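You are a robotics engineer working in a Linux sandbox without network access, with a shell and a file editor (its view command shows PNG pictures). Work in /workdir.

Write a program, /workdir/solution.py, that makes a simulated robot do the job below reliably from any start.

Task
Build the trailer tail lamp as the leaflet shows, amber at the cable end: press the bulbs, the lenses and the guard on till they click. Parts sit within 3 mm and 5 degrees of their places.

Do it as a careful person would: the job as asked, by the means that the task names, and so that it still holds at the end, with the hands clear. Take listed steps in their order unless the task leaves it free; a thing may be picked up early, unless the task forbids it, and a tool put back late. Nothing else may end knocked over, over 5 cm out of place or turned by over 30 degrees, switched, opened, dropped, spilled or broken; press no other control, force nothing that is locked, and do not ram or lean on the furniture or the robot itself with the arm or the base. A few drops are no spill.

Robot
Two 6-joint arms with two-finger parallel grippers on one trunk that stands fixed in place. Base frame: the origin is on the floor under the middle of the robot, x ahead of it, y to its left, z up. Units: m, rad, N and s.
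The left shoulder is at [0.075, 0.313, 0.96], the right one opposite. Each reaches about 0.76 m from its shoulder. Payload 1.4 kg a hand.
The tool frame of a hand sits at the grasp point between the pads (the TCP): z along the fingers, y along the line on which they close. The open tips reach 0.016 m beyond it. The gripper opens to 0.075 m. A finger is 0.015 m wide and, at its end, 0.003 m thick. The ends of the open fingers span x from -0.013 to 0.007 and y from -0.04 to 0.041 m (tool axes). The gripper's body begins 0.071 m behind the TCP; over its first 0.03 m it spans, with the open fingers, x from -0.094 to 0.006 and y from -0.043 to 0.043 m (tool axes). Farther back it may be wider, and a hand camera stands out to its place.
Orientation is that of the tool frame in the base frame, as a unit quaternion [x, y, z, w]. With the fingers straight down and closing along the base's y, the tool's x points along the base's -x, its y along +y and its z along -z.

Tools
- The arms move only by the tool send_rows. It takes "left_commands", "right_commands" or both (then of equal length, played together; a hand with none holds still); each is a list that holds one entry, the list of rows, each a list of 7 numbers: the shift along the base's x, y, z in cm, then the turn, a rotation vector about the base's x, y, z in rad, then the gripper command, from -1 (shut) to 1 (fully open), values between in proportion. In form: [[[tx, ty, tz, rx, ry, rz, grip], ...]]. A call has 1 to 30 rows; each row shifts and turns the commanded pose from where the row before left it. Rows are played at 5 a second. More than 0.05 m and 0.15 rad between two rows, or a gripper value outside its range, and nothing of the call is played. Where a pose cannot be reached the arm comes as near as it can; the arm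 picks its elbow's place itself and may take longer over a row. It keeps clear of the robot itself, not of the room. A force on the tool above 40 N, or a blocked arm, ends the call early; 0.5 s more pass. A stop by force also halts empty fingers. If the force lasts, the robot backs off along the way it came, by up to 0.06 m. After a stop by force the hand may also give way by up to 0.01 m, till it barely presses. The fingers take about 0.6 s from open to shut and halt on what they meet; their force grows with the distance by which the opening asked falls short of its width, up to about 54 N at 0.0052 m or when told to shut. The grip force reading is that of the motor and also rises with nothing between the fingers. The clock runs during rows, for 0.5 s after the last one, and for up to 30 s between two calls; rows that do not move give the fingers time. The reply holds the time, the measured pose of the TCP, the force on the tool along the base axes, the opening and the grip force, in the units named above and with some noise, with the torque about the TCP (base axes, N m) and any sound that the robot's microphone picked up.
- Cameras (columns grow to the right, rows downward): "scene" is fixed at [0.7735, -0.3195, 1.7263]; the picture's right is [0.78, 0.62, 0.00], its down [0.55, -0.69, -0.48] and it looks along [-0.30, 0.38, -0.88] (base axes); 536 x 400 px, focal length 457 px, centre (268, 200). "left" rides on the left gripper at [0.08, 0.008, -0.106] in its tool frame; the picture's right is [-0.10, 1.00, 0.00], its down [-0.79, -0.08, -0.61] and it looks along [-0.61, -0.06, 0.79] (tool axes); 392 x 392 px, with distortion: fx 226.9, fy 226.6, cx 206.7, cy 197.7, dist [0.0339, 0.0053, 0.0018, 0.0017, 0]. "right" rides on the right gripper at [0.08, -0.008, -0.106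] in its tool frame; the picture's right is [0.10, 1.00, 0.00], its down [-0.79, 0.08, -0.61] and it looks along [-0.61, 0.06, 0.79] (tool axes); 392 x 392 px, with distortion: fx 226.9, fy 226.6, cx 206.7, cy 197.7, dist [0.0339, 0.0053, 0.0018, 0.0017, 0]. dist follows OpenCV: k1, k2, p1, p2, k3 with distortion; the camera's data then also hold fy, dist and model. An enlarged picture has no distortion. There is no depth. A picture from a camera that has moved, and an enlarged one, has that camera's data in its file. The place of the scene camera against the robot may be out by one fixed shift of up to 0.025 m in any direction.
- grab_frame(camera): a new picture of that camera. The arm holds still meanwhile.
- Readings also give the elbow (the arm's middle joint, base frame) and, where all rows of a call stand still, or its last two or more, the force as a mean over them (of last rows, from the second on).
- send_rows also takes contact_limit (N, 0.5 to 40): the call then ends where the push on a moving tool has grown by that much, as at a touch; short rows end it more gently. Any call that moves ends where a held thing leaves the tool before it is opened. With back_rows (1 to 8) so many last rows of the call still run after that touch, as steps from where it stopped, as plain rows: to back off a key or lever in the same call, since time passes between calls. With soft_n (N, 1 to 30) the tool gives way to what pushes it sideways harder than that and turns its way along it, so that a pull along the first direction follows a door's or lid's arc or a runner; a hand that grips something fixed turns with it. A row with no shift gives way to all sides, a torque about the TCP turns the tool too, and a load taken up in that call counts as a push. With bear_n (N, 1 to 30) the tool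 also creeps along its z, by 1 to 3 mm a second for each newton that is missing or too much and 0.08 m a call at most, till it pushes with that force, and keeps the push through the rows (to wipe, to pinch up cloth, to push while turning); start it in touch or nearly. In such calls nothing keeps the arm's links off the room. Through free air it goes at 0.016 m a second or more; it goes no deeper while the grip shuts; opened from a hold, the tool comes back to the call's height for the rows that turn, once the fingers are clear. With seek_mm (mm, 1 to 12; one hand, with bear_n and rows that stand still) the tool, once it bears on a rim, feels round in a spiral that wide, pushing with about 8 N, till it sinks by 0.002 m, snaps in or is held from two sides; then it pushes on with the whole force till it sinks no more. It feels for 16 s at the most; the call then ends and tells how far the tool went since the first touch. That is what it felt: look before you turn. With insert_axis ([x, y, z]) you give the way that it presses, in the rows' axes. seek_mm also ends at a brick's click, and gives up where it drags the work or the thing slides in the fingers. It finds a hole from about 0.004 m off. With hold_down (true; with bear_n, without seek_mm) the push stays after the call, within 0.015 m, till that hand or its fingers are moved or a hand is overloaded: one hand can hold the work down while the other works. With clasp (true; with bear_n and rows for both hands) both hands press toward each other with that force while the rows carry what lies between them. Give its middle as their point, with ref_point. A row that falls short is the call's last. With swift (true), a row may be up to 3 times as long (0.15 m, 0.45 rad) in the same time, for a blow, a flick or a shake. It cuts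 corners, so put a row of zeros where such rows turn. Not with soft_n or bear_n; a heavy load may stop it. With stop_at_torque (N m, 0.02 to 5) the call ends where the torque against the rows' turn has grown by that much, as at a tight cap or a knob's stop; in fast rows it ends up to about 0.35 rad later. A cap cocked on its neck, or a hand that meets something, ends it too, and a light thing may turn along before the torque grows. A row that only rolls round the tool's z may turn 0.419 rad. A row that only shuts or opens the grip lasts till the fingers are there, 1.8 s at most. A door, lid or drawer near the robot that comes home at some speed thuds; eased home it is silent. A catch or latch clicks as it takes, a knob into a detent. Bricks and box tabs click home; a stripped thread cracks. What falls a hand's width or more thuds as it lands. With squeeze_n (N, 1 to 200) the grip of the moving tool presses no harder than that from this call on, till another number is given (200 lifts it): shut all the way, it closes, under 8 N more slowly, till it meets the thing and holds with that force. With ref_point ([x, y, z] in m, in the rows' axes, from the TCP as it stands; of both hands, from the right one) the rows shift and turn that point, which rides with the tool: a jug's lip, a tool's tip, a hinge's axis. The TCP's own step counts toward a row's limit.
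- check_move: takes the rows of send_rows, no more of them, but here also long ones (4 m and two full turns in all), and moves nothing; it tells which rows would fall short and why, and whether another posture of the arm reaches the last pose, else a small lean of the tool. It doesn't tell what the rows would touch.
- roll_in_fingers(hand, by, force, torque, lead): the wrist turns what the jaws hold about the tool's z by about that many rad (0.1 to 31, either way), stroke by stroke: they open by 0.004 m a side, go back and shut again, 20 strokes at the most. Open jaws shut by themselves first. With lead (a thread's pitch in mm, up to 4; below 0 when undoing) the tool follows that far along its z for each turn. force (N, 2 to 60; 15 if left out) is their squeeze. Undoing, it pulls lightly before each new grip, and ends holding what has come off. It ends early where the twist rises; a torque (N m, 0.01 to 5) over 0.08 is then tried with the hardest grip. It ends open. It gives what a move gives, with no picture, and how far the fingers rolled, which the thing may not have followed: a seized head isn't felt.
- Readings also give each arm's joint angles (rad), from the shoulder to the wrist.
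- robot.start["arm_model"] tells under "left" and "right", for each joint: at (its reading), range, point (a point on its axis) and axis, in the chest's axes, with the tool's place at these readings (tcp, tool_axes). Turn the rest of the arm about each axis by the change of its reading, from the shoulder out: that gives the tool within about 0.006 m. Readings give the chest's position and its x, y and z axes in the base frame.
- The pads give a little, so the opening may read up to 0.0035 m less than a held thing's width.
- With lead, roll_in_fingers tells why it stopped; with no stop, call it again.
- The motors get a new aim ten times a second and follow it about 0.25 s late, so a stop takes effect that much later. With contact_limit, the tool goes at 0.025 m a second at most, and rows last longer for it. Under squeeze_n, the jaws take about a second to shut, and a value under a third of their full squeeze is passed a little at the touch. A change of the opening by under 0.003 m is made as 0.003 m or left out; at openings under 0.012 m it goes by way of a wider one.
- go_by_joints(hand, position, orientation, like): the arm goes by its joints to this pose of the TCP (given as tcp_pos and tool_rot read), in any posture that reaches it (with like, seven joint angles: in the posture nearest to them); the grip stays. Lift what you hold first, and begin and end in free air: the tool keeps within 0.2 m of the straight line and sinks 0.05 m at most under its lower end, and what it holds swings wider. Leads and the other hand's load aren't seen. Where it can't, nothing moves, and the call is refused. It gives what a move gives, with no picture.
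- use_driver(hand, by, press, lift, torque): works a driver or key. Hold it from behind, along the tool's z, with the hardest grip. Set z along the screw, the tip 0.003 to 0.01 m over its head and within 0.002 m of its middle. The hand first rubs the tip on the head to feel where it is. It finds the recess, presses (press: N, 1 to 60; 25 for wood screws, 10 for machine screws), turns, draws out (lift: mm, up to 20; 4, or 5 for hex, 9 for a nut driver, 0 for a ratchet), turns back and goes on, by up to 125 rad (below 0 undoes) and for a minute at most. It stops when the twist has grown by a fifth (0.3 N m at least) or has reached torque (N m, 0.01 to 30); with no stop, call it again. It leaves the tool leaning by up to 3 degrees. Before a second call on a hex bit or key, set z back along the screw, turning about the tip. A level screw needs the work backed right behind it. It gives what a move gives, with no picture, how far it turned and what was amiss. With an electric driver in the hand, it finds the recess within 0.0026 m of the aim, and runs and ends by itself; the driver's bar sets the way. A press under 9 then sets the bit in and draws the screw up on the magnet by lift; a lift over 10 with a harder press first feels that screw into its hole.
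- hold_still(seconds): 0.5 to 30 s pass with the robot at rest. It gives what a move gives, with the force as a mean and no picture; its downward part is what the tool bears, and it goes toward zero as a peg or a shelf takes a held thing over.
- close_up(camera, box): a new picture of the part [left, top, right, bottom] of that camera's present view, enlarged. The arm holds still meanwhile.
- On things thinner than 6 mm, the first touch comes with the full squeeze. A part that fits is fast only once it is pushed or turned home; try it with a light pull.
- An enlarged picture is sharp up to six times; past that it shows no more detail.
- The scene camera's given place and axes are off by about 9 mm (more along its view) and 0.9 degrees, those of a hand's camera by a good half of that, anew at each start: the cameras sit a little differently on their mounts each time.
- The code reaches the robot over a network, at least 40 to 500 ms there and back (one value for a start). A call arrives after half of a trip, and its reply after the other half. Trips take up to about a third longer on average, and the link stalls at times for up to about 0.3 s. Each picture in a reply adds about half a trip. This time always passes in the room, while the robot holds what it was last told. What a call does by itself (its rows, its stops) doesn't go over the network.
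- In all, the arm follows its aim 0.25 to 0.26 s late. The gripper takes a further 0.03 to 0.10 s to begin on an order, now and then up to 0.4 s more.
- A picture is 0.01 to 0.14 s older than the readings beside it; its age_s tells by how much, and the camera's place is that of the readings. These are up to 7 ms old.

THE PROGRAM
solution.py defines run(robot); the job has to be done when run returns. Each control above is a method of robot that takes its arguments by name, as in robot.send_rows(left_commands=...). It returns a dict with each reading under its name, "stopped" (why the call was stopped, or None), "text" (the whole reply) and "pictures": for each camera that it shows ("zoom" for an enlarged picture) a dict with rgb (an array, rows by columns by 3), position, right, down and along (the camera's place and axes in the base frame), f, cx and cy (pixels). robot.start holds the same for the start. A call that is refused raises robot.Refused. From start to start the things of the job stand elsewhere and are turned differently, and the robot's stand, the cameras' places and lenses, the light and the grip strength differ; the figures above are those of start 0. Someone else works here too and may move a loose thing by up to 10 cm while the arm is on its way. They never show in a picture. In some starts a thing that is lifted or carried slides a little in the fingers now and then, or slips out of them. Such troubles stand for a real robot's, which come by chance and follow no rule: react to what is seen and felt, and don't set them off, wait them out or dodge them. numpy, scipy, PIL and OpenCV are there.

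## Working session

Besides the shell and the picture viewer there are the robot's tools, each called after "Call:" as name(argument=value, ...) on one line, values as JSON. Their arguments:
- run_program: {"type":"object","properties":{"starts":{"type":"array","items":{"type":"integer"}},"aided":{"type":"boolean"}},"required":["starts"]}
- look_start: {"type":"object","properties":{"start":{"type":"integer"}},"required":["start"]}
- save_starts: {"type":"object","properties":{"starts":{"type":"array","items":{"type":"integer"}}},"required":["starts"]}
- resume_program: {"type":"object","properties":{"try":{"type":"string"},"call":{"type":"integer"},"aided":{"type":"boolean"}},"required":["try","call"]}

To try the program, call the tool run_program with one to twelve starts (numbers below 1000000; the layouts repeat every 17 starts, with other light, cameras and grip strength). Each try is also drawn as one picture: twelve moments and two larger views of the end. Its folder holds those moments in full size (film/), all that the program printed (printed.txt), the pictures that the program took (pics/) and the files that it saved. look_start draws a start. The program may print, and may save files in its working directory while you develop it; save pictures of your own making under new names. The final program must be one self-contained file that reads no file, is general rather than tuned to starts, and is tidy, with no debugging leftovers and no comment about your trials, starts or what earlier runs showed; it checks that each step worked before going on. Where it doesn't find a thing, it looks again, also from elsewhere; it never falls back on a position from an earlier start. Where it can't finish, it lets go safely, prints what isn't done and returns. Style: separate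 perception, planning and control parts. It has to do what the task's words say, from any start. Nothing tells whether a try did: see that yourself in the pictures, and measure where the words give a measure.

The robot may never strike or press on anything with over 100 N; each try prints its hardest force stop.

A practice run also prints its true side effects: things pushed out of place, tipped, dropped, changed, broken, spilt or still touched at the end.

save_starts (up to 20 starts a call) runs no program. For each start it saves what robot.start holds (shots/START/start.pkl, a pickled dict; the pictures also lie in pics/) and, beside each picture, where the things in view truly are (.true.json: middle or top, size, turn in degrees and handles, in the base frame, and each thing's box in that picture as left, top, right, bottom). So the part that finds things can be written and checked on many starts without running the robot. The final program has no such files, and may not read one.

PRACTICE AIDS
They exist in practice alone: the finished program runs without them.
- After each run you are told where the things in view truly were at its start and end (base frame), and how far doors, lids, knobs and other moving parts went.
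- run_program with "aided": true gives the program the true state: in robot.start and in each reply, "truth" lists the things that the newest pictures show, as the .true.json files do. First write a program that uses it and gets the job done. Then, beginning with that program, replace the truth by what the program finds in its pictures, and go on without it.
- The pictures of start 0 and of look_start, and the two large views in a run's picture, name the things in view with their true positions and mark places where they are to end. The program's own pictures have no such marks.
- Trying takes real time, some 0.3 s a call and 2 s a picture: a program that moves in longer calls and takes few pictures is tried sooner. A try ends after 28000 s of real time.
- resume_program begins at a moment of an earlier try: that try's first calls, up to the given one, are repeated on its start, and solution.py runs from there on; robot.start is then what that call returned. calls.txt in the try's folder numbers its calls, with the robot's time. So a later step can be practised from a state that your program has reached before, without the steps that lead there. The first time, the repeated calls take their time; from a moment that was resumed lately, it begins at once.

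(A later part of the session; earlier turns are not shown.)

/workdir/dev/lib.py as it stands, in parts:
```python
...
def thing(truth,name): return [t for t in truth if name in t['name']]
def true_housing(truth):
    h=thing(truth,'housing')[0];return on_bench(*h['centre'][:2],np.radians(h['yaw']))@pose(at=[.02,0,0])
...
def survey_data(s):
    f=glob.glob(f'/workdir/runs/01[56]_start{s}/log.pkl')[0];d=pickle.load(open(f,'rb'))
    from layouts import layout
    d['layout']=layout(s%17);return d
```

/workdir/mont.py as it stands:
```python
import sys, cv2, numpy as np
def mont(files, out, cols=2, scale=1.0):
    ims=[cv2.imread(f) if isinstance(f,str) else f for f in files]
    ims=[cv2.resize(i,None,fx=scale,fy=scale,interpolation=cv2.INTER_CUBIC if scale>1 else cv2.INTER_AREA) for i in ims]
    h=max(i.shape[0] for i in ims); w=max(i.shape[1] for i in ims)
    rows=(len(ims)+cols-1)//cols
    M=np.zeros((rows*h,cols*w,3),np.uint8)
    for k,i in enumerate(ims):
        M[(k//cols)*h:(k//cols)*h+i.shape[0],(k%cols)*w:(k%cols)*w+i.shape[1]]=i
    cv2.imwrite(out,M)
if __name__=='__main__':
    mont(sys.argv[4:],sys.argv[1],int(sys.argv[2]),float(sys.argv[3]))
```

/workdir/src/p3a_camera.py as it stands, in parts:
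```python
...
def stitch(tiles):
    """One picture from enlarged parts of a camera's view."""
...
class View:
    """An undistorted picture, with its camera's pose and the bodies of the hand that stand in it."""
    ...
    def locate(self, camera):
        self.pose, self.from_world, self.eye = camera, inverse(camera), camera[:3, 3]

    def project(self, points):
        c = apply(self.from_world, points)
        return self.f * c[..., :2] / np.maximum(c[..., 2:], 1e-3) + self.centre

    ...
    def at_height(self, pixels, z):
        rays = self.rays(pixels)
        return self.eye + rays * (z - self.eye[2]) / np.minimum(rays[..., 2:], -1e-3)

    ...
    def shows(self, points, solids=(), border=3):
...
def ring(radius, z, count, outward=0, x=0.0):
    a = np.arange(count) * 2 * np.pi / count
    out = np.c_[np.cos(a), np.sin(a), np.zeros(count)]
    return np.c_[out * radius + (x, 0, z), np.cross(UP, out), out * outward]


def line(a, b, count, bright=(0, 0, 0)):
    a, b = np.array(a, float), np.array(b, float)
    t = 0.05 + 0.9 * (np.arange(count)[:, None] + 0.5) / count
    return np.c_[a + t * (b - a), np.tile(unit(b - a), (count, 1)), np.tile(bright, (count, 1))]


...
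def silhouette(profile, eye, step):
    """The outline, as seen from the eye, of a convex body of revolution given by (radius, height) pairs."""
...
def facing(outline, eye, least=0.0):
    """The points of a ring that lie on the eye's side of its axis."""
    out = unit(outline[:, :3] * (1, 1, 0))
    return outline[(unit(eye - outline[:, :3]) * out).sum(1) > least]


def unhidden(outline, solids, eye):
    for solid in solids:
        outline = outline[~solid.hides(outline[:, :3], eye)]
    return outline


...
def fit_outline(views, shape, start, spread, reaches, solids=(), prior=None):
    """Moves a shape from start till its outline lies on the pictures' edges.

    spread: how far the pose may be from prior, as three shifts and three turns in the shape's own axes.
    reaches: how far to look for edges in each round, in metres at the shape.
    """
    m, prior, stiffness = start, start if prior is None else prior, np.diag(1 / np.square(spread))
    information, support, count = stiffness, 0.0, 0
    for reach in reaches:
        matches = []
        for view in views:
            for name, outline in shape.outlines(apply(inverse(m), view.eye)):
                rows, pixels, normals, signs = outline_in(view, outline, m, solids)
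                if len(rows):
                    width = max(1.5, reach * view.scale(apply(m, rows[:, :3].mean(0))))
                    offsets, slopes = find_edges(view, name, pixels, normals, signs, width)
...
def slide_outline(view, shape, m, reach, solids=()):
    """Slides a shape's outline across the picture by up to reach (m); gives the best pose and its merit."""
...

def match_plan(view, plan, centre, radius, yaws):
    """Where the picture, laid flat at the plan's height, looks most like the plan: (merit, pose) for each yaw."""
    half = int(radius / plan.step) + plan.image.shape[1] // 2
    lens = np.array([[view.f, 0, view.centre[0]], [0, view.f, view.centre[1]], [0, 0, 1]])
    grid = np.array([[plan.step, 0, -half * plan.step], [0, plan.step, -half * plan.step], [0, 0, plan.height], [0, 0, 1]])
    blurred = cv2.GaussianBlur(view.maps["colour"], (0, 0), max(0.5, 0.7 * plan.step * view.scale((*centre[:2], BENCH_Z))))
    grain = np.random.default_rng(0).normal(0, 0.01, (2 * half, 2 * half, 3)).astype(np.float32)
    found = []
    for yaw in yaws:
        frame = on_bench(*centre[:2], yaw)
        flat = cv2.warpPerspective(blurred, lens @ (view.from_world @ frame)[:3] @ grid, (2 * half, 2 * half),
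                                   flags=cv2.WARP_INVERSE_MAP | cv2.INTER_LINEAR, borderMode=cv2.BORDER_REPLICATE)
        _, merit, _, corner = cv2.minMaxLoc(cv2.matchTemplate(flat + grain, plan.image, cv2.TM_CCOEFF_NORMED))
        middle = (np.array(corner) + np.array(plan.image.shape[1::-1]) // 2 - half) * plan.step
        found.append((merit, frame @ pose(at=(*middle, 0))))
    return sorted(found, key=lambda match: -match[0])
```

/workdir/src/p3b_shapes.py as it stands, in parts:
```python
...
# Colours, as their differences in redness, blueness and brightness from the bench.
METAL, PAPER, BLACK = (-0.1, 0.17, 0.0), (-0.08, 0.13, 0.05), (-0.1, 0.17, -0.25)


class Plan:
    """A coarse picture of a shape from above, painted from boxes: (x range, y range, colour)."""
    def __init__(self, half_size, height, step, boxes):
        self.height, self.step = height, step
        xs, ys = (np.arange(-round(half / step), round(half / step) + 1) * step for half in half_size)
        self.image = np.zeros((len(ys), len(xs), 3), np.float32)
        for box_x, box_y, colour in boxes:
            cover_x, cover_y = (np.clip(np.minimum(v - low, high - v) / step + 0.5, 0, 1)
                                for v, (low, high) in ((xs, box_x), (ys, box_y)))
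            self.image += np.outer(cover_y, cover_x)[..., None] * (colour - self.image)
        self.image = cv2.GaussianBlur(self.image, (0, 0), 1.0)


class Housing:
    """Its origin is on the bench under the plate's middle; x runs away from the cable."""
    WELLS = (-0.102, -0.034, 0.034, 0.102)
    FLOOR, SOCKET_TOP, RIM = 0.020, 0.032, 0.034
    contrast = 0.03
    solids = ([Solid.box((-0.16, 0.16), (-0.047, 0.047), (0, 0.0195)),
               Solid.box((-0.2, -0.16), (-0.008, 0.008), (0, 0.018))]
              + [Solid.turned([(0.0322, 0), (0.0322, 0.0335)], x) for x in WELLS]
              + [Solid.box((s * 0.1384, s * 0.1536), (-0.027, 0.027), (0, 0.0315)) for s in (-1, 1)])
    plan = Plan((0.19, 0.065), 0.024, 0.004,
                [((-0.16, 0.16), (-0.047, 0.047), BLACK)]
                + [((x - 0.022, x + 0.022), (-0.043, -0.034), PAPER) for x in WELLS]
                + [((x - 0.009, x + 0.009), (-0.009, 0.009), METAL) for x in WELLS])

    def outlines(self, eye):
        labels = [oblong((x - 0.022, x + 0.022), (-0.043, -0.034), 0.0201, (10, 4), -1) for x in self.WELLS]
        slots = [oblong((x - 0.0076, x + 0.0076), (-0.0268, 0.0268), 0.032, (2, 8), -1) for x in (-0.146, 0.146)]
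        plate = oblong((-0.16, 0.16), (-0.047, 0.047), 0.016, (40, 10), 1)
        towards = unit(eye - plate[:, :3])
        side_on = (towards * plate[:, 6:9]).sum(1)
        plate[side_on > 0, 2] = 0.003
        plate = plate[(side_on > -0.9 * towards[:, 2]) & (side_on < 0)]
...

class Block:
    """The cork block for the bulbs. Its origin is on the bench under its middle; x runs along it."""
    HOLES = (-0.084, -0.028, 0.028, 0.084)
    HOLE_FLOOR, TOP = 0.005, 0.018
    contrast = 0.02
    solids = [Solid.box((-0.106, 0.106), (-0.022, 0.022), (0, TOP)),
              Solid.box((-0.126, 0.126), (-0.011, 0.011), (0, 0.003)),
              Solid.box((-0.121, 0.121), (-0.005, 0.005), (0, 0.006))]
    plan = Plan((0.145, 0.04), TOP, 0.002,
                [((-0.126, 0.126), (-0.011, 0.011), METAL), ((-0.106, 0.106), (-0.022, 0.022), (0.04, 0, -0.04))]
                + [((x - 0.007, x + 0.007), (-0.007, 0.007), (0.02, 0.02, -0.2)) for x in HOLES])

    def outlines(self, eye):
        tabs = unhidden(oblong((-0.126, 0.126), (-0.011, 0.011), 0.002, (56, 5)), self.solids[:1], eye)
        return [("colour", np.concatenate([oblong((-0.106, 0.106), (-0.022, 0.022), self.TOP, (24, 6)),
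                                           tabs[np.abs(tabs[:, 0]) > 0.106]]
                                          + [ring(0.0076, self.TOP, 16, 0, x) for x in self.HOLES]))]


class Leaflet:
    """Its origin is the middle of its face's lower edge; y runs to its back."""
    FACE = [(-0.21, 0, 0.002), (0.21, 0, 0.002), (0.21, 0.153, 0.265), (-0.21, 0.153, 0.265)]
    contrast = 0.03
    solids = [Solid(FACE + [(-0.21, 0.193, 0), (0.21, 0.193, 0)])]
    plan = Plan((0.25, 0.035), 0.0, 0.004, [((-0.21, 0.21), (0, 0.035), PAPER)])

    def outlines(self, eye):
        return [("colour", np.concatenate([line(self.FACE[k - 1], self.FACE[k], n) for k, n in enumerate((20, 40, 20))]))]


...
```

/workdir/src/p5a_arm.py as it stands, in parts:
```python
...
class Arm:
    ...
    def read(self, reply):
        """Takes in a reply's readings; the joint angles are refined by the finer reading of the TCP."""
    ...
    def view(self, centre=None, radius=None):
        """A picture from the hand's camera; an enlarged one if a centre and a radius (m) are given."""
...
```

View /workdir/v/a.png

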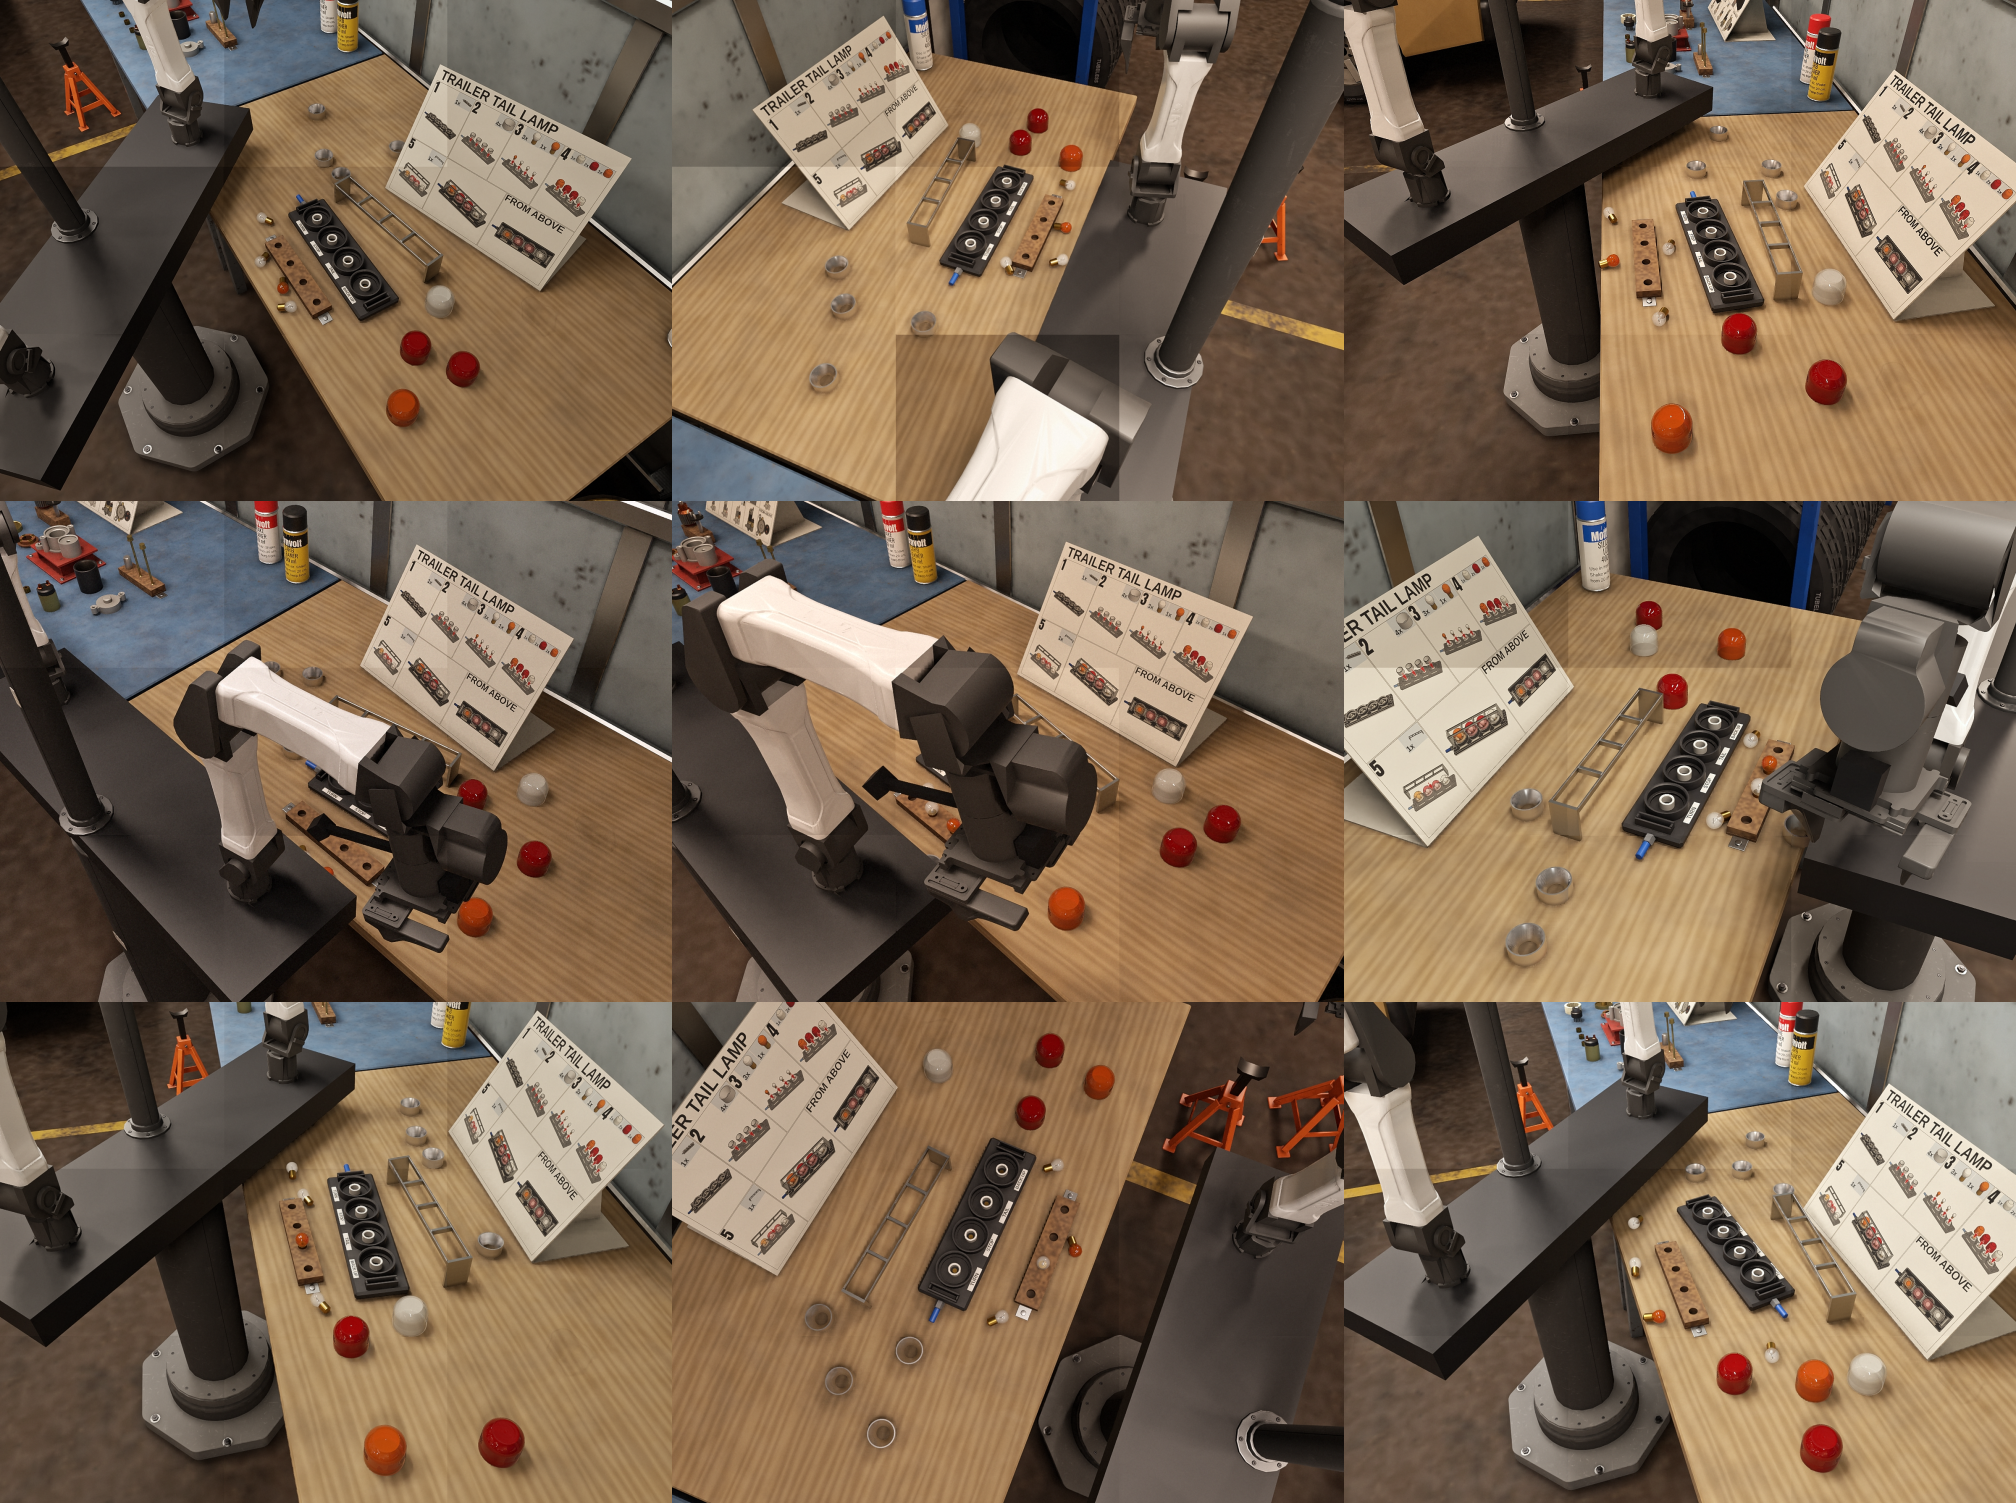

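```bash
cd /workdir; cp -r src src_old; cat > src/p1_geometry.py <<'EOF'

# ======================================================================================================
# Geometry. Most functions also take stacks of angles and poses.
# ======================================================================================================

UP = np.array([0.0, 0.0, 1.0])
BENCH_Z = 0.74


def rot_about(axis, angle):
    m = np.zeros((*np.shape(angle), 3, 3))
    i, j = (axis + 1) % 3, (axis + 2) % 3
    m[..., axis, axis] = 1
    m[..., i, i] = m[..., j, j] = np.cos(angle)
    m[..., j, i], m[..., i, j] = np.sin(angle), -np.sin(angle)
    return m


rot_x, rot_y, rot_z = (functools.partial(rot_about, axis) for axis in range(3))


def rot_exp(vector):
    return cv2.Rodrigues(np.array(vector, float))[0]


def rot_log(matrix):
    return Rotation.from_matrix(matrix).as_rotvec()


def pose(rot=np.eye(3), at=(0, 0, 0)):
    m = np.zeros((*np.broadcast_shapes(rot.shape[:-2], np.shape(at)[:-1]), 4, 4))
    m[..., :3, :3], m[..., :3, 3], m[..., 3, 3] = rot, at, 1
    return m


def turned(rot, vector):
    return (rot @ np.asarray(vector, float)[..., None])[..., 0]


def inverse(m):
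    back = m[..., :3, :3].swapaxes(-1, -2)
    return pose(back, -turned(back, m[..., :3, 3]))


def apply(m, points):
    points = np.asarray(points, float)
    return points @ m[..., :3, :3].swapaxes(-1, -2) + (m[..., None, :3, 3] if points.ndim > 1 else m[..., :3, 3])


def shifted(m, by):
    return pose(m[..., :3, :3], m[..., :3, 3] + by)


def twist(x):
    """The pose with shift x[:3] and rotation vector x[3:6]."""
    return pose(rot_exp(x[3:6]), x[:3])


def untwist(m):
    return np.concatenate([m[..., :3, 3], rot_log(m[..., :3, :3])], -1)


def blend(a, b, t):
    turn = rot_log(b[:3, :3] @ a[:3, :3].T)
    return pose(rot_exp(turn * t) @ a[:3, :3], a[:3, 3] + t * (b[:3, 3] - a[:3, 3]))


def gap(a, b):
    """The distance and the angle between two poses."""
    cosine = ((a[..., :3, :3] * b[..., :3, :3]).sum((-1, -2)) - 1) / 2
    return np.linalg.norm(a[..., :3, 3] - b[..., :3, 3], axis=-1), np.arccos(np.clip(cosine, -1, 1))


def unit(v):
    return v / (np.linalg.norm(v, axis=-1, keepdims=True) + 1e-12)


def angle_between(a, b):
    return np.arctan2(np.linalg.norm(np.cross(a, b)), np.dot(a, b))


def turn_between(a, b):
    """The shortest rotation that takes direction a to direction b."""
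    return rot_exp(unit(np.cross(unit(a), unit(b))) * angle_between(a, b))


def heading(v):
    return np.arctan2(v[..., 1], v[..., 0])


def circle(count):
    return np.arange(count) * 2 * np.pi / count


def on_bench(x, y, yaw=0.0):
    return pose(rot_z(yaw), (x, y, BENCH_Z))


def flat_distance(a, b):
    return np.hypot(a[0] - b[0], a[1] - b[1])


class Solid:
    """A convex body, given by points whose hull it is."""

    def __init__(self, points, planes=None):
        self.points = np.asarray(points, float)
        self.planes = np.unique(np.round(ConvexHull(points).equations, 7), axis=0) if planes is None else planes
        self.low, self.high = self.points.min(0), self.points.max(0)

    @classmethod
    def box(cls, xs, ys, zs):
        return cls(list(itertools.product(xs, ys, zs)))

    @classmethod
    def round(cls, profile, x=0.0):
        """A body of revolution about the vertical through (x, 0), from its (radius, height) pairs."""
        return cls([(x + r * np.cos(a), r * np.sin(a), z) for r, z in profile for a in circle(16)])

    def placed(self, m):
        normals = self.planes[:, :3] @ m[:3, :3].T
        return Solid(apply(m, self.points), np.c_[normals, self.planes[:, 3] - normals @ m[:3, 3]])

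    def distance(self, points):
        """A lower bound of each point's distance; below zero inside."""
        return (points @ self.planes[:, :3].T + self.planes[:, 3]).max(-1)

    def hides(self, points, eye):
        """Which points the body hides from the eye."""
        length = np.linalg.norm(eye - points, axis=1)
        slope = (eye - points) @ self.planes[:, :3].T / length[:, None]
        slope[np.abs(slope) < 1e-9] = 1e-9
        t = -(points @ self.planes[:, :3].T + self.planes[:, 3]) / slope
        enter, leave = np.where(slope < 0, t, -9).max(1), np.where(slope > 0, t, 9).min(1)
        return (leave > np.maximum(enter, 0) + 0.0015) & (enter < length)

EOF
cat > src/p2_kinematics.py <<'EOF'

# ======================================================================================================
# Kinematics: the arm as it is read, and the arm as the pictures show it to be
# ======================================================================================================

SIDES = ("left", "right")
ARM_FOOT = {"left": np.array([0.06, 0.3, 0.96]), "right": np.array([0.06, -0.3, 0.96])}
SHOULDER, UPPER_ARM, FOREARM, WRIST, ELBOW_BEND = 0.02, 0.264, 0.25224, 0.074, 0.2402
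TOOL = np.array([0.044, 0.0, 0.1663])
# Joints: azimuth, shoulder, elbow, wrist pitch, wrist yaw, roll.
JOINT_LOW = np.array([-2.0, -1.536, ELBOW_BEND + 0.1, -1.536, -1.536, -2.059])
JOINT_HIGH = np.array([2.0, 2.059, 3.054, 1.536, 1.536, 2.059])
BACKLASH = np.array([0.0029, 0.001, 0.0002, 0.0005, 0.0013, 0.0009])
PARKED = {side: np.array([1.35 * np.sign(foot[1]), -0.1, 1.7, 1.3, 0, 0]) for side, foot in ARM_FOOT.items()}


def hand_rot(azimuth, tilt):
    """The fingers lean by tilt towards azimuth and close across it; the camera looks that way too."""
    return rot_z(azimuth) @ rot_y(np.pi - tilt)


def link_pitches(q):
    return np.cumsum(q[..., 1:4], -1) - (0, ELBOW_BEND, 0)


def skeleton(side, q):
    """A point on each joint's axis, the axes, and the pose of the TCP."""
    plane, pitch = rot_z(q[..., 0]), link_pitches(q)
    steps = np.zeros((*q.shape, 3))
    steps[..., 1, 0] = SHOULDER
    steps[..., 2:5, ::2] = np.stack([np.sin(pitch), np.cos(pitch)], -1) * [[UPPER_ARM], [FOREARM], [WRIST]]
    points = ARM_FOOT[side] + np.cumsum(steps, -2) @ plane.swapaxes(-1, -2)
    wrist = plane @ rot_y(pitch[..., 2])
    hand = wrist @ rot_x(q[..., 4]) @ rot_z(q[..., 5])
    axes = np.stack([plane[..., 2], *[plane[..., 1]] * 3, wrist[..., 0], hand[..., 2]], -2)
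    return points, axes, pose(hand, points[..., 5, :] + hand @ TOOL)


def forward(side, q):
    return skeleton(side, q)[2]


def backward(side, m):
    """The joint angles for a pose of the TCP; not numbers if it is too far."""
    w = apply(m, -TOOL) - ARM_FOOT[side]
    azimuth = heading(w)
    r = rot_z(-azimuth) @ m[..., :3, :3]
    pitch = np.arctan2(r[..., 0, 2], r[..., 2, 2]) % (2 * np.pi)
    x, z = np.hypot(w[..., 0], w[..., 1]) - SHOULDER - WRIST * np.sin(pitch), w[..., 2] - WRIST * np.cos(pitch)
    cosine = (x * x + z * z - UPPER_ARM ** 2 - FOREARM ** 2) / (2 * UPPER_ARM * FOREARM)
    bend = np.arccos(np.where(np.abs(cosine) <= 1, cosine, np.nan))
    shoulder = np.arctan2(x, z) - np.arctan2(FOREARM * np.sin(bend), UPPER_ARM + FOREARM * np.cos(bend))
    elbow = bend + ELBOW_BEND
    return np.stack([azimuth, shoulder, elbow, pitch - shoulder - elbow,
                     -np.arcsin(np.clip(r[..., 1, 2], -1, 1)), np.arctan2(r[..., 1, 0], r[..., 1, 1])], -1)


def joint_room(q):
    """How far the joints are from their nearest end."""
    return np.nan_to_num(np.minimum(q - JOINT_LOW, JOINT_HIGH - q).min(-1), nan=-1.0)


class ArmModel:
    """Maps joint readings to true poses; it learns from pictures of the housing."""

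    # Expected sizes of: joint zeros (6), sag (3), the foot's pose (6), the camera's mount (6).
    SPREAD = np.r_[0.004, 0.015, 0.015, 0.05, 0.015, 0.06, [0.008] * 3,
                   [0.03] * 3, 0.012, 0.015, 0.03, [0.004] * 3, [0.006] * 3]
    # The shares of the upper arm, the forearm and the hand in the weight about each joint.
    LEVERS = np.array([[0, 0.5, 0, 0, 0, 0], [0, 0.4, 0.75, 0, 0, 0], [0, 0.1, 0.25, 1, 0, 0]])

    def __init__(self, side, mount):
        self.side, self.given_mount = side, mount
        self.sightings = []
        self.adopt(np.zeros(len(self.SPREAD)))

    def adopt(self, x):
        self.x = x
        self.foot = pose(at=ARM_FOOT[self.side]) @ twist(x[9:15]) @ pose(at=-ARM_FOOT[self.side])
        self.mount = self.given_mount @ twist(x[15:21])

    def share_trunk(self, other):
        """Takes the trunk's place from the other arm's model."""
        moved = untwist(pose(at=-ARM_FOOT[self.side]) @ other.foot @ pose(at=ARM_FOOT[self.side]))
        self.adopt(np.r_[self.x[:9], moved, self.x[15:]])

    def offsets(self, q):
        return self.x[:6] + np.sin(link_pitches(q)) @ self.LEVERS * np.r_[0, self.x[6:9], 0, 0]

    def tcp(self, q):
        return self.foot @ forward(self.side, q + self.offsets(q))

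    def camera(self, q):
        return self.tcp(q) @ self.mount

    def joints(self, m):
        """The readings at which the TCP truly has this pose."""
        q = backward(self.side, inverse(self.foot) @ m)
        return q - self.offsets(q - self.x[:6])

    def learn(self, q, housing, seen, covariance):
        """Takes in that at readings q the housing had the pose seen in the camera's frame."""
        tcp = apply(inverse(self.camera(q) @ seen), self.tcp(q)[:3, 3])
        lever = np.eye(6)
        lever[:3, 3:] = np.cross(np.eye(3), tcp)
        unmodelled = lever @ np.diag([0.0005] * 3 + [0.002] * 3) ** 2 @ lever.T
        self.sightings.append((q, housing, seen, np.linalg.cholesky(np.linalg.inv(covariance + unmodelled)).T))
        self.adopt(least_squares(self.misfit, self.x, x_scale=self.SPREAD, max_nfev=8).x)

    def misfit(self, x):
        self.adopt(x)
        q, housing, seen, weight = map(np.array, zip(*self.sightings))
        errors = turned(weight, untwist(inverse(self.camera(q) @ seen) @ housing))
        errors /= (1 + (errors ** 2).sum(1, keepdims=True) / 40) ** 0.25
        return np.r_[errors.ravel(), x / self.SPREAD]

EOF
python3 - <<'EOF'
s=open('src/p3a_camera.py').read()
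s=s.replace("a = np.arange(count) * 2 * np.pi / count\n    out = np.c_[np.cos(a), np.sin(a), np.zeros(count)]","out = rot_z(circle(count))[..., 0]")
s=s.replace('''    spread: how far the pose may be from prior, as three shifts and three turns in the shape's own axes.
''','''    spread: how far the pose may be from prior, as three shifts and three turns in the world's axes.
''')
s=s.replace('''    m, prior, stiffness = start, start if prior is None else prior, np.diag(1 / np.square(spread))
''','''    m, prior = start, start if prior is None else prior
    root = np.kron(np.eye(2), prior[:3, :3]) / np.array(spread)[:, None]
    stiffness = root.T @ root
''')
i=s.index("def match_plan")
s=s[:i]+'''def match_plan(view, plan, centre, radius, yaws, count):
    """The poses at which the picture, laid flat at the plan's height, looks most like the plan."""
    half = int(radius / plan.step) + plan.image.shape[1] // 2
    lens = np.array([[view.f, 0, view.centre[0]], [0, view.f, view.centre[1]], [0, 0, 1]])
    grid = np.array([[plan.step, 0, -half * plan.step], [0, plan.step, -half * plan.step], [0, 0, plan.height], [0, 0, 1]])
    blur = 0.7 * plan.step * view.f / (1.4 * (view.eye[2] - BENCH_Z))
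    blurred = cv2.GaussianBlur(view.maps["colour"], (0, 0), max(0.5, blur))
    grain = np.random.default_rng(0).normal(0, 0.02, (2 * half, 2 * half, 3)).astype(np.float32)
    peaks = []
    for yaw in yaws:
        frame = on_bench(*centre[:2], yaw)
        flat = cv2.warpPerspective(blurred, lens @ (view.from_world @ frame)[:3] @ grid, (2 * half, 2 * half),
                                   flags=cv2.WARP_INVERSE_MAP | cv2.INTER_LINEAR, borderMode=cv2.BORDER_REPLICATE)
        merit = cv2.matchTemplate(flat + grain, plan.image, cv2.TM_CCOEFF_NORMED)
        rows, columns = np.nonzero((merit > 0.15) & (merit == cv2.dilate(merit, np.ones((7, 7), np.uint8))))
        middles = (np.c_[columns, rows] + np.array(plan.image.shape[1::-1]) // 2 - half) * plan.step
        poses = frame @ pose(at=np.c_[middles, 0 * rows])
        seen = view.shows(poses[:, :3, 3] + UP * plan.height) & (np.hypot(*middles.T) < radius)
        peaks += zip(merit[rows, columns][seen], poses[seen])
    best = []
    for _, m in sorted(peaks, key=lambda peak: -peak[0]):
        if not any(np.less(gap(m, other), (0.015, 0.2)).all() for other in best):
            best.append(m)
            if len(best) == count:
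                break
    return best

'''
open('src/p3a_camera.py','w').write(s)
EOF
sed -i 's/Solid.turned/Solid.round/g' src/p3b_shapes.py src/p3c_parts.py
cat > dev/t19.py <<'EOF'
from lib import *
# housing in scene mosaics: accuracy of 6-dof fit
S=Housing()
for s in range(17,34):
    d=survey_data(s);v=View(stitch(d['tiles']));H=true_housing(d['layout']);t=time.time()
    C=match_plan(v,S.plan,(.45,0),.55,circle(72),4);t1=time.time()-t;R=[]
    for c in C:
        m,me=max((slide_outline(v,S,c@pose(rot_z(y)),.015) for y in(-.03,0,.03)),key=lambda x:x[1])
        F=fit_outline([v],S,m,[.03,.03,.02,.02,.02,.1],(.004,.003,.002,.0015,.001),prior=c);R.append((F.support,me,F))
    R.sort(key=lambda r:-r[0]);F=R[0][2]
    print(s,[('%.2f %.2f'%r[:2]) for r in R],np.round(untwist(inverse(H)@F.pose)*1000),np.round(np.sqrt(np.diag(F.covariance))*1000,1),'%.1f %.1fs'%(t1,time.time()-t))
EOF
export OMP_NUM_THREADS=1; cd dev; python3 t19.py
```

```text
17 ['0.84 0.25', '0.63 0.23', '0.45 0.18', '0.26 0.14'] [ 33.   7. -28.   1. -22. -17.] [0.9 0.5 1.2 3.1 2.4 1. ] 1.0 1.2s
18 ['0.86 0.48', '0.73 0.32', '0.65 0.48', '0.56 0.33'] [ -4. -12.  -5. -11.   9.  17.] [1.4 0.6 1.4 3.  2.2 1.1] 1.0 1.2s
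19 ['0.80 0.40', '0.72 0.30', '0.59 0.42', '0.53 0.29'] [-24. -10.   5.  -3.  10.  -1.] [1.2 0.4 0.9 2.5 1.4 0.7] 1.0 1.1s
20 ['0.83 0.65', '0.60 0.47', '0.38 0.15', '0.28 0.16'] [ 23.   4.   9.  -4.  -0. -15.] [0.8 0.6 0.9 2.  1.7 1.2] 1.0 1.2s
21 ['0.09 0.04', '0.07 0.03', '0.06 0.04', '0.04 0.03'] [ 68.  24.  -6.   2.   3. 226.] [ 1.   2.5  3.3  7.8 10.3  7.5] 1.0 1.2s
22 ['0.80 0.44', '0.70 0.36', '0.60 0.37', '0.53 0.30'] [ 31.   4.  -4.   7. -14.   7.] [0.9 0.2 0.7 2.5 1.2 0.5] 1.0 1.2s
23 ['0.86 0.33', '0.74 0.20', '0.65 0.40', '0.09 0.05'] [-21.  -1. -23.  -2.  -7.  -5.] [3.  1.1 2.4 3.3 2.1 1.2] 1.0 1.2s
24 ['0.07 0.07', '0.06 0.04', '0.04 0.02', '0.03 0.02'] [-693.  239.   -0.  -11.    1.  191.] [11.5  9.5  8.2 12.7  9.3 10.8] 1.0 1.2s
25 ['0.81 0.48', '0.69 0.29', '0.61 0.46', '0.51 0.34'] [15. -7. -9.  5.  8. -1.] [0.9 0.3 0.8 2.  1.2 0.6] 1.0 1.2s
26 ['0.62 0.26', '0.50 0.20', '0.49 0.24', '0.03 0.02'] [-21.  16.   4.  -1.   7.  17.] [3.7 2.4 3.2 3.6 3.  2.1] 1.0 1.2s
27 ['0.80 0.50', '0.66 0.40', '0.59 0.39', '0.48 0.24'] [-5. 32.  7. 21.  5. -4.] [1.2 0.5 0.9 2.1 1.3 0.8] 1.0 1.2s
28 ['0.66 0.31', '0.61 0.15', '0.05 0.03', '0.04 0.03'] [ -0. -14. -12.  -1.  -9.  -1.] [1.7 1.3 1.6 2.6 2.2 1.8] 1.0 1.2s
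29 ['0.80 0.54', '0.71 0.42', '0.60 0.46', '0.53 0.37'] [13. -1. -6.  1. -3. -0.] [1.1 0.3 1.  2.6 1.4 0.6] 0.9 1.1s
30 ['0.83 0.55', '0.72 0.43', '0.60 0.46', '0.52 0.37'] [14. 35. -8. 27.  2. 21.] [0.3 0.2 1.  3.7 3.2 0.7] 0.9 1.1s
31 ['0.91 0.76', '0.84 0.58', '0.69 0.60', '0.63 0.44'] [  1.   6.  -9.   2.  -4. -19.] [2.  1.1 2.7 3.7 2.9 1.3] 0.9 1.1s
32 ['0.76 0.22', '0.60 0.16', '0.57 0.26', '0.46 0.23'] [-21. -23. -12. -11.  18.  -3.] [1.5 0.9 1.5 2.3 2.1 1.3] 0.9 1.1s
33 ['0.80 0.43', '0.67 0.24', '0.59 0.34', '0.48 0.23'] [-10.  24. -13.  -8.  -7.  -3.] [1.2 0.5 1.1 2.5 1.6 0.8] 1.0 1.2s
```

```bash
cd /workdir; python3 - <<'EOF'
s=open('src/p3b_shapes.py').read()
s=s.replace('''METAL, PAPER, BLACK = (-0.1, 0.17, 0.0), (-0.08, 0.13, 0.05), (-0.1, 0.17, -0.25)
''','''METAL, PAPER, BLACK, ORANGE = (-0.1, 0.17, 0.0), (-0.08, 0.13, 0.05), (-0.1, 0.17, -0.25), (0.4, -0.3, -0.15)
''')
s=s.replace('''        self.image = cv2.GaussianBlur(self.image, (0, 0), 1.0)


class Housing:
    """Its origin is on the bench under the plate's middle; x runs away from the cable."""
''','''        self.image = cv2.GaussianBlur(self.image, (0, 0), 1.0)

    @classmethod
    def spot(cls, radius, height, colour):
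        side = (-0.85 * radius, 0.85 * radius)
        return cls((1.9 * radius, 1.9 * radius), height, radius / 5, [(side, side, colour)])


class Shape:
    """What a kind of thing looks like. Its outlines(eye) are pairs of a picture map's name and an outline."""
    contrast = 0.02         # the step in that map which counts as a clear edge
    yaws = (0.0,)           # the turns at which its plans are tried
    rests = (pose(),)       # the poses in which it is laid out on the bench
    falls = ()              # the poses in which it may lie after a fall
    least_support = 0.6


class Housing(Shape):
    """Its origin is on the bench under the plate's middle; x runs away from the cable."""
    name, middle, size = "housing", (0, 0, 0.02), 0.2
''')
s=s.replace('''    FLOOR, SOCKET_TOP, RIM = 0.020, 0.032, 0.034
    contrast = 0.03
''','''    FLOOR, SOCKET_TOP, RIM = 0.020, 0.032, 0.034
    CABLE = [(x, 0, 0.011) for x in (-0.194, -0.19, -0.186)]
    contrast, least_support = 0.03, 0.75
    yaws, rests = circle(72), (pose(), pose(rot_z(np.pi)))
''')
s=s.replace('''    plan = Plan((0.19, 0.065), 0.024, 0.004,
                [((-0.16, 0.16), (-0.047, 0.047), BLACK)]
                + [((x - 0.022, x + 0.022), (-0.043, -0.034), PAPER) for x in WELLS]
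                + [((x - 0.009, x + 0.009), (-0.009, 0.009), METAL) for x in WELLS])
''','''    plans = [Plan((0.19, 0.065), 0.024, 0.004,
                  [((-0.16, 0.16), (-0.047, 0.047), BLACK)]
                  + [((x - 0.022, x + 0.022), (-0.043, -0.034), PAPER) for x in WELLS]
                  + [((x - 0.009, x + 0.009), (-0.009, 0.009), METAL) for x in WELLS])]
''')
s=s.replace('''class Block:
''','''class Block(Shape):
''').replace('''    HOLES = (-0.084, -0.028, 0.028, 0.084)
    HOLE_FLOOR, TOP = 0.005, 0.018
    contrast = 0.02
''','''    name, middle, size = "block", (0, 0, 0.018), 0.13
    HOLES = (-0.084, -0.028, 0.028, 0.084)
    HOLE_FLOOR, TOP = 0.005, 0.018
    yaws = circle(90)[:45]
''').replace('''    plan = Plan((0.145, 0.04), TOP, 0.002,
                [((-0.126, 0.126), (-0.011, 0.011), METAL), ((-0.106, 0.106), (-0.022, 0.022), (0.04, 0, -0.04))]
                + [((x - 0.007, x + 0.007), (-0.007, 0.007), (0.02, 0.02, -0.2)) for x in HOLES])
''','''    plans = [Plan((0.135, 0.032), TOP, 0.003,
                  [((-0.126, 0.126), (-0.011, 0.011), METAL), ((-0.106, 0.106), (-0.022, 0.022), (0.04, 0, -0.06))]
                  + [((x - 0.007, x + 0.007), (-0.007, 0.007), (0, 0.08, -0.3)) for x in HOLES])]
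''')
s=s.replace('''class Leaflet:
''','''class Leaflet(Shape):
''').replace('''    FACE = [(-0.21, 0, 0.002), (0.21, 0, 0.002), (0.21, 0.153, 0.265), (-0.21, 0.153, 0.265)]
    contrast = 0.03
''','''    name, middle, size = "leaflet", (0, 0, 0), 0.3
    FACE = [(-0.21, 0, 0.002), (0.21, 0, 0.002), (0.21, 0.153, 0.265), (-0.21, 0.153, 0.265)]
    contrast, yaws = 0.03, circle(90)
''').replace("    plan = Plan((0.25, 0.035), 0.0, 0.004, [((-0.21, 0.21), (0, 0.035), PAPER)])","    plans = [Plan((0.24, 0.035), 0.0, 0.005, [((-0.21, 0.21), (0, 0.035), PAPER)])]")
open('src/p3b_shapes.py','w').write(s)
EOF
cat > src/p3c_parts.py <<'EOF'

def lying(height, tilt, count):
    """The poses of a round part on its side, with its origin at this height."""
    return tuple(pose(rot_z(circle(count)) @ rot_y(-tilt), UP * height))


class Reflector(Shape):
    """Its origin is in the middle of its foot."""
    name, middle, size = "reflector", (0, 0, 0.011), 0.026
    RADIUS, HEIGHT = 0.023, 0.022
    solids = [Solid.round([(RADIUS, 0), (RADIUS, HEIGHT)])]
    plans = [Plan.spot(RADIUS, 0.016, METAL)]
    falls = (pose(rot_y(np.pi), UP * HEIGHT), *lying(RADIUS, np.pi / 2, 24))

    def outlines(self, eye):
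        hole, rim, foot = ring(0.0114, 0.001, 24), ring(self.RADIUS, self.HEIGHT, 48), ring(self.RADIUS, 0, 32)
        if eye[2] < 0:
            return [("colour", np.r_[foot, hole, facing(rim, eye)])]
        if eye[2] < self.HEIGHT + 0.003:
            return [("colour", np.r_[facing(foot, eye), facing(rim, eye)])]
        through = hole[:, :3] + (eye - hole[:, :3]) * self.HEIGHT / eye[2]
        return [("colour", np.r_[rim, ring(0.0211, self.HEIGHT, 48), facing(foot, eye),
                                 hole[np.hypot(*through.T[:2]) < 0.02]])]


class Lens(Shape):
    """Its origin is in the middle of its foot."""
    name, middle, size = "lens", (0, 0, 0.023), 0.036
    RADIUS, HEIGHT = 0.028, 0.046
    PROFILE = [(0.028, 0), (0.028, 0.0296), (0.0269, 0.0344), (0.0238, 0.0402), (0.0179, 0.046)]
    solids = [Solid.round(PROFILE)]
    plans = [Plan.spot(0.03, 0.024, colour) for colour in (ORANGE, PAPER)]
    falls = (pose(rot_y(np.pi), UP * HEIGHT), *lying(RADIUS, np.pi / 2, 24))

    def outlines(self, eye):
        end = ring(*self.PROFILE[-1], 32) if eye[2] > self.HEIGHT else facing(ring(*self.PROFILE[0], 32), eye)
        return [("colour", np.r_[silhouette(self.PROFILE, eye, 0.002), end])]


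class Bulb(Shape):
    """Its origin is in the middle of its globe; z runs from the cap to the crown."""
    name, middle, size = "bulb", (0, 0, 0), 0.029
    RADIUS, FOOT, NECK = 0.012, -0.028, -0.0108
    CAP = [(0.0035, FOOT), (0.00725, -0.0249), (0.00725, NECK)]
    GLOBE = [(0.00725, NECK), (0.0114, -0.0032), (0.012, 0.001), (0.0112, 0.0063), (0.008, 0.0103), (0.004, 0.012)]
    solids = [Solid.round(CAP), Solid.round(GLOBE)]
    plans = [Plan.spot(RADIUS, 0.016, colour) for colour in (ORANGE, PAPER)]
    rests = (pose(at=UP * (Block.HOLE_FLOOR - FOOT)), *lying(RADIUS, np.radians(79), 24))

    def outlines(self, eye):
        globe, cap = silhouette(self.GLOBE, eye, 0.001), silhouette(self.CAP, eye, 0.0008)
        cap = np.r_[cap[cap[:, 2] < self.NECK - 0.001], facing(ring(*self.CAP[-1], 32), eye, 0.3)]
        return [("colour", np.r_[unhidden(globe[globe[:, 2] > self.NECK + 0.001], self.solids[:1], eye),
                                 unhidden(cap, self.solids[1:], eye)])]


class Guard(Shape):
    """Its origin is on the bench under its middle; x runs along it."""
    name, middle, size = "guard", (0, 0, 0.057), 0.16
    HEIGHT, END = 0.062, 0.146
    yaws, least_support = circle(120)[:60], 0.5
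    solids = ([Solid.box((x - 0.0025, x + 0.0025), (-0.022, 0.022), (0, 0.062)) for x in (-0.146, 0.146)]
              + [Solid.box((-0.146, 0.146), (s * 0.019, s * 0.022), (0.052, 0.062)) for s in (-1, 1)]
              + [Solid.box((x - 0.003, x + 0.003), (-0.019, 0.019), (0.052, 0.062)) for x in (-0.068, 0, 0.068)])
    plans = [Plan((0.16, 0.036), HEIGHT - 0.003, 0.0025,
                  [((-0.146, 0.146), (y - 0.002, y + 0.002), METAL) for y in (-0.0205, 0.0205)]
                  + [((x - 0.003, x + 0.003), (-0.022, 0.022), METAL) for x in (-0.146, -0.068, 0, 0.068, 0.146)])]

    def outlines(self, eye):
        top = self.HEIGHT - 0.0003
        edges = [line((-0.143, y, top), (0.143, y, top), 36) for y in (-0.022, -0.019, 0.019, 0.022)]
        edges += [line((x + dx, -0.019, top), (x + dx, 0.019, top), 8) for x in (-0.068, 0, 0.068) for dx in (-0.003, 0.003)]
        for x in (-self.END, self.END):
            near = x + 0.0025 * np.sign(eye[0] - x)
            edges += [line((x + dx, -0.022, top), (x + dx, 0.022, top), 8) for dx in (-0.0025, 0.0025)]
            edges += [line((near, y, 0), (near, y, 0.052), 6) for y in (-0.022, 0.022)]
            edges.append(line((near, -0.022, 0), (near, 0.022, 0), 6))
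        return [("colour", unhidden(np.concatenate(edges), self.solids, eye))]


HOUSING, BLOCK, LEAFLET = Housing(), Block(), Leaflet()
REFLECTOR, LENS, BULB, GUARD = Reflector(), Lens(), Bulb(), Guard()

EOF
cat > dev/t20.py <<'EOF'
from lib import *
def scene_view(d):
    v=View(stitch(d['tiles']));H=true_housing(d['layout']);S=HOUSING
    m,me=max((slide_outline(v,S,H@pose(rot_z(y)),.05) for y in(-.03,0,.03)),key=lambda x:x[1])
    F=fit_outline([v],S,m,[.03,.03,.02,.02,.02,.1],(.004,.003,.002,.0015,.001),prior=H)
    if F.support<.55: return None,H
    v.locate(H@inverse(F.pose)@v.pose);return v,H
def ident(v,S,c,height,solids,top=2):
    px=v.project(c[:3,3]+UP*height);R=[]
    for rest in S.rests:
        m=c@rest;mid=apply(m,S.middle);m=shifted(m,v.at_height(px,mid[2])-mid) if len(S.yaws)==1 else m
        R.append((*slide_outline(v,S,m,.012,solids),m))
    R.sort(key=lambda r:-r[1])
    F=[(fit_outline([v],S,m,[.02,.02,.003,.02,.02,.3],(.003,.002,.0015,.001),solids,prior=p),me) for m,me,p in R[:top]]
    return max(F,key=lambda f:f[0].support)
if __name__=='__main__':
  name=sys.argv[1];S=globals()[name.upper()]
  for s in range(17,34):
    d=survey_data(s);v,H=scene_view(d)
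    if v is None: continue
    t=time.time();o=[];solids=[x.placed(H) for x in HOUSING.solids]
    for P in S.plans:
        for k,c in enumerate(match_plan(v,P,H[:3,3],.6 if S in(REFLECTOR,LENS,LEAFLET) else .35,S.yaws,int(sys.argv[2]))):
            F,me=ident(v,S,c,P.height,solids);T=thing(d['layout'],name);mid=apply(F.pose,{'bulb':(0,0,-.008),'guard':(0,0,.031)}.get(name,S.middle))
            e=min([(np.linalg.norm(mid-x['centre']),x['name'][0]) for x in T]) if T else (9,'')
            if S in(BLOCK,LEAFLET): o.append('%d:%.2f/%.2f%s'%(k,F.support,me,np.round(untwist(inverse(H)@F.pose)[[0,1,5]],2) if F.support>.4 else ''))
            elif e[0]<.012 or F.support>.45: o.append(('[%s%d:%.2f/%.2f e%.0f]'%(e[1],k,F.support,me,e[0]*1000)) if e[0]<.012 else 'x%d:%.2f/%.2f n%d'%(k,F.support,me,F.count))
    print(s,*o,'%.1fs'%(time.time()-t))
EOF
export OMP_NUM_THREADS=1; cd dev; (python3 t20.py reflector 20; python3 t20.py lens 10) > /tmp/a.txt 2>&1 & cd /workdir/dev; (python3 t20.py guard 5; python3 t20.py block 5; python3 t20.py leaflet 5) > /tmp/b.txt 2>&1; wait; cat /tmp/a.txt /tmp/b.txt
```

```text
Traceback (most recent call last):
  File "/workdir/dev/t20.py", line 1, in <module>
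    from lib import *
  File "/workdir/dev/lib.py", line 2, in <module>
    for _f in sorted(glob.glob('/workdir/src/p*.py')): exec(compile(open(_f).read(),_f,'exec'))
                                                       ~~~~^^^^^^^^^^^^^^^^^^^^^^^^^^^^^^^^^^^^
  File "/workdir/src/p3c_parts.py", line 40, in <module>
    class Bulb(Shape):
  File "/workdir/src/p3c_parts.py", line 47, in Bulb
    plans = [Plan.spot(RADIUS, 0.016, colour) for colour in (ORANGE, PAPER)]
                       ^^^^^^
NameError: name 'RADIUS' is not defined
Traceback (most recent call last):
  File "/workdir/dev/t20.py", line 1, in <module>
    from lib import *
  File "/workdir/dev/lib.py", line 2, in <module>
    for _f in sorted(glob.glob('/workdir/src/p*.py')): exec(compile(open(_f).read(),_f,'exec'))
                                                       ~~~~^^^^^^^^^^^^^^^^^^^^^^^^^^^^^^^^^^^^
  File "/workdir/src/p3c_parts.py", line 40, in <module>
    class Bulb(Shape):
  File "/workdir/src/p3c_parts.py", line 47, in Bulb
    plans = [Plan.spot(RADIUS, 0.016, colour) for colour in (ORANGE, PAPER)]
                       ^^^^^^
NameError: name 'RADIUS' is not defined
Traceback (most recent call last):
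  File "/workdir/dev/t20.py", line 1, in <module>
    from lib import *
  File "/workdir/dev/lib.py", line 2, in <module>
    for _f in sorted(glob.glob('/workdir/src/p*.py')): exec(compile(open(_f).read(),_f,'exec'))
                                                       ~~~~^^^^^^^^^^^^^^^^^^^^^^^^^^^^^^^^^^^^
  File "/workdir/src/p3c_parts.py", line 40, in <module>
    class Bulb(Shape):
  File "/workdir/src/p3c_parts.py", line 47, in Bulb
    plans = [Plan.spot(RADIUS, 0.016, colour) for colour in (ORANGE, PAPER)]
                       ^^^^^^
NameError: name 'RADIUS' is not defined
Traceback (most recent call last):
  File "/workdir/dev/t20.py", line 1, in <module>
    from lib import *
  File "/workdir/dev/lib.py", line 2, in <module>
    for _f in sorted(glob.glob('/workdir/src/p*.py')): exec(compile(open(_f).read(),_f,'exec'))
                                                       ~~~~^^^^^^^^^^^^^^^^^^^^^^^^^^^^^^^^^^^^
  File "/workdir/src/p3c_parts.py", line 40, in <module>
    class Bulb(Shape):
  File "/workdir/src/p3c_parts.py", line 47, in Bulb
    plans = [Plan.spot(RADIUS, 0.016, colour) for colour in (ORANGE, PAPER)]
                       ^^^^^^
NameError: name 'RADIUS' is not defined
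Traceback (most recent call last):
  File "/workdir/dev/t20.py", line 1, in <module>
    from lib import *
  File "/workdir/dev/lib.py", line 2, in <module>
    for _f in sorted(glob.glob('/workdir/src/p*.py')): exec(compile(open(_f).read(),_f,'exec'))
                                                       ~~~~^^^^^^^^^^^^^^^^^^^^^^^^^^^^^^^^^^^^
  File "/workdir/src/p3c_parts.py", line 40, in <module>
    class Bulb(Shape):
  File "/workdir/src/p3c_parts.py", line 47, in Bulb
    plans = [Plan.spot(RADIUS, 0.016, colour) for colour in (ORANGE, PAPER)]
                       ^^^^^^
NameError: name 'RADIUS' is not defined
```

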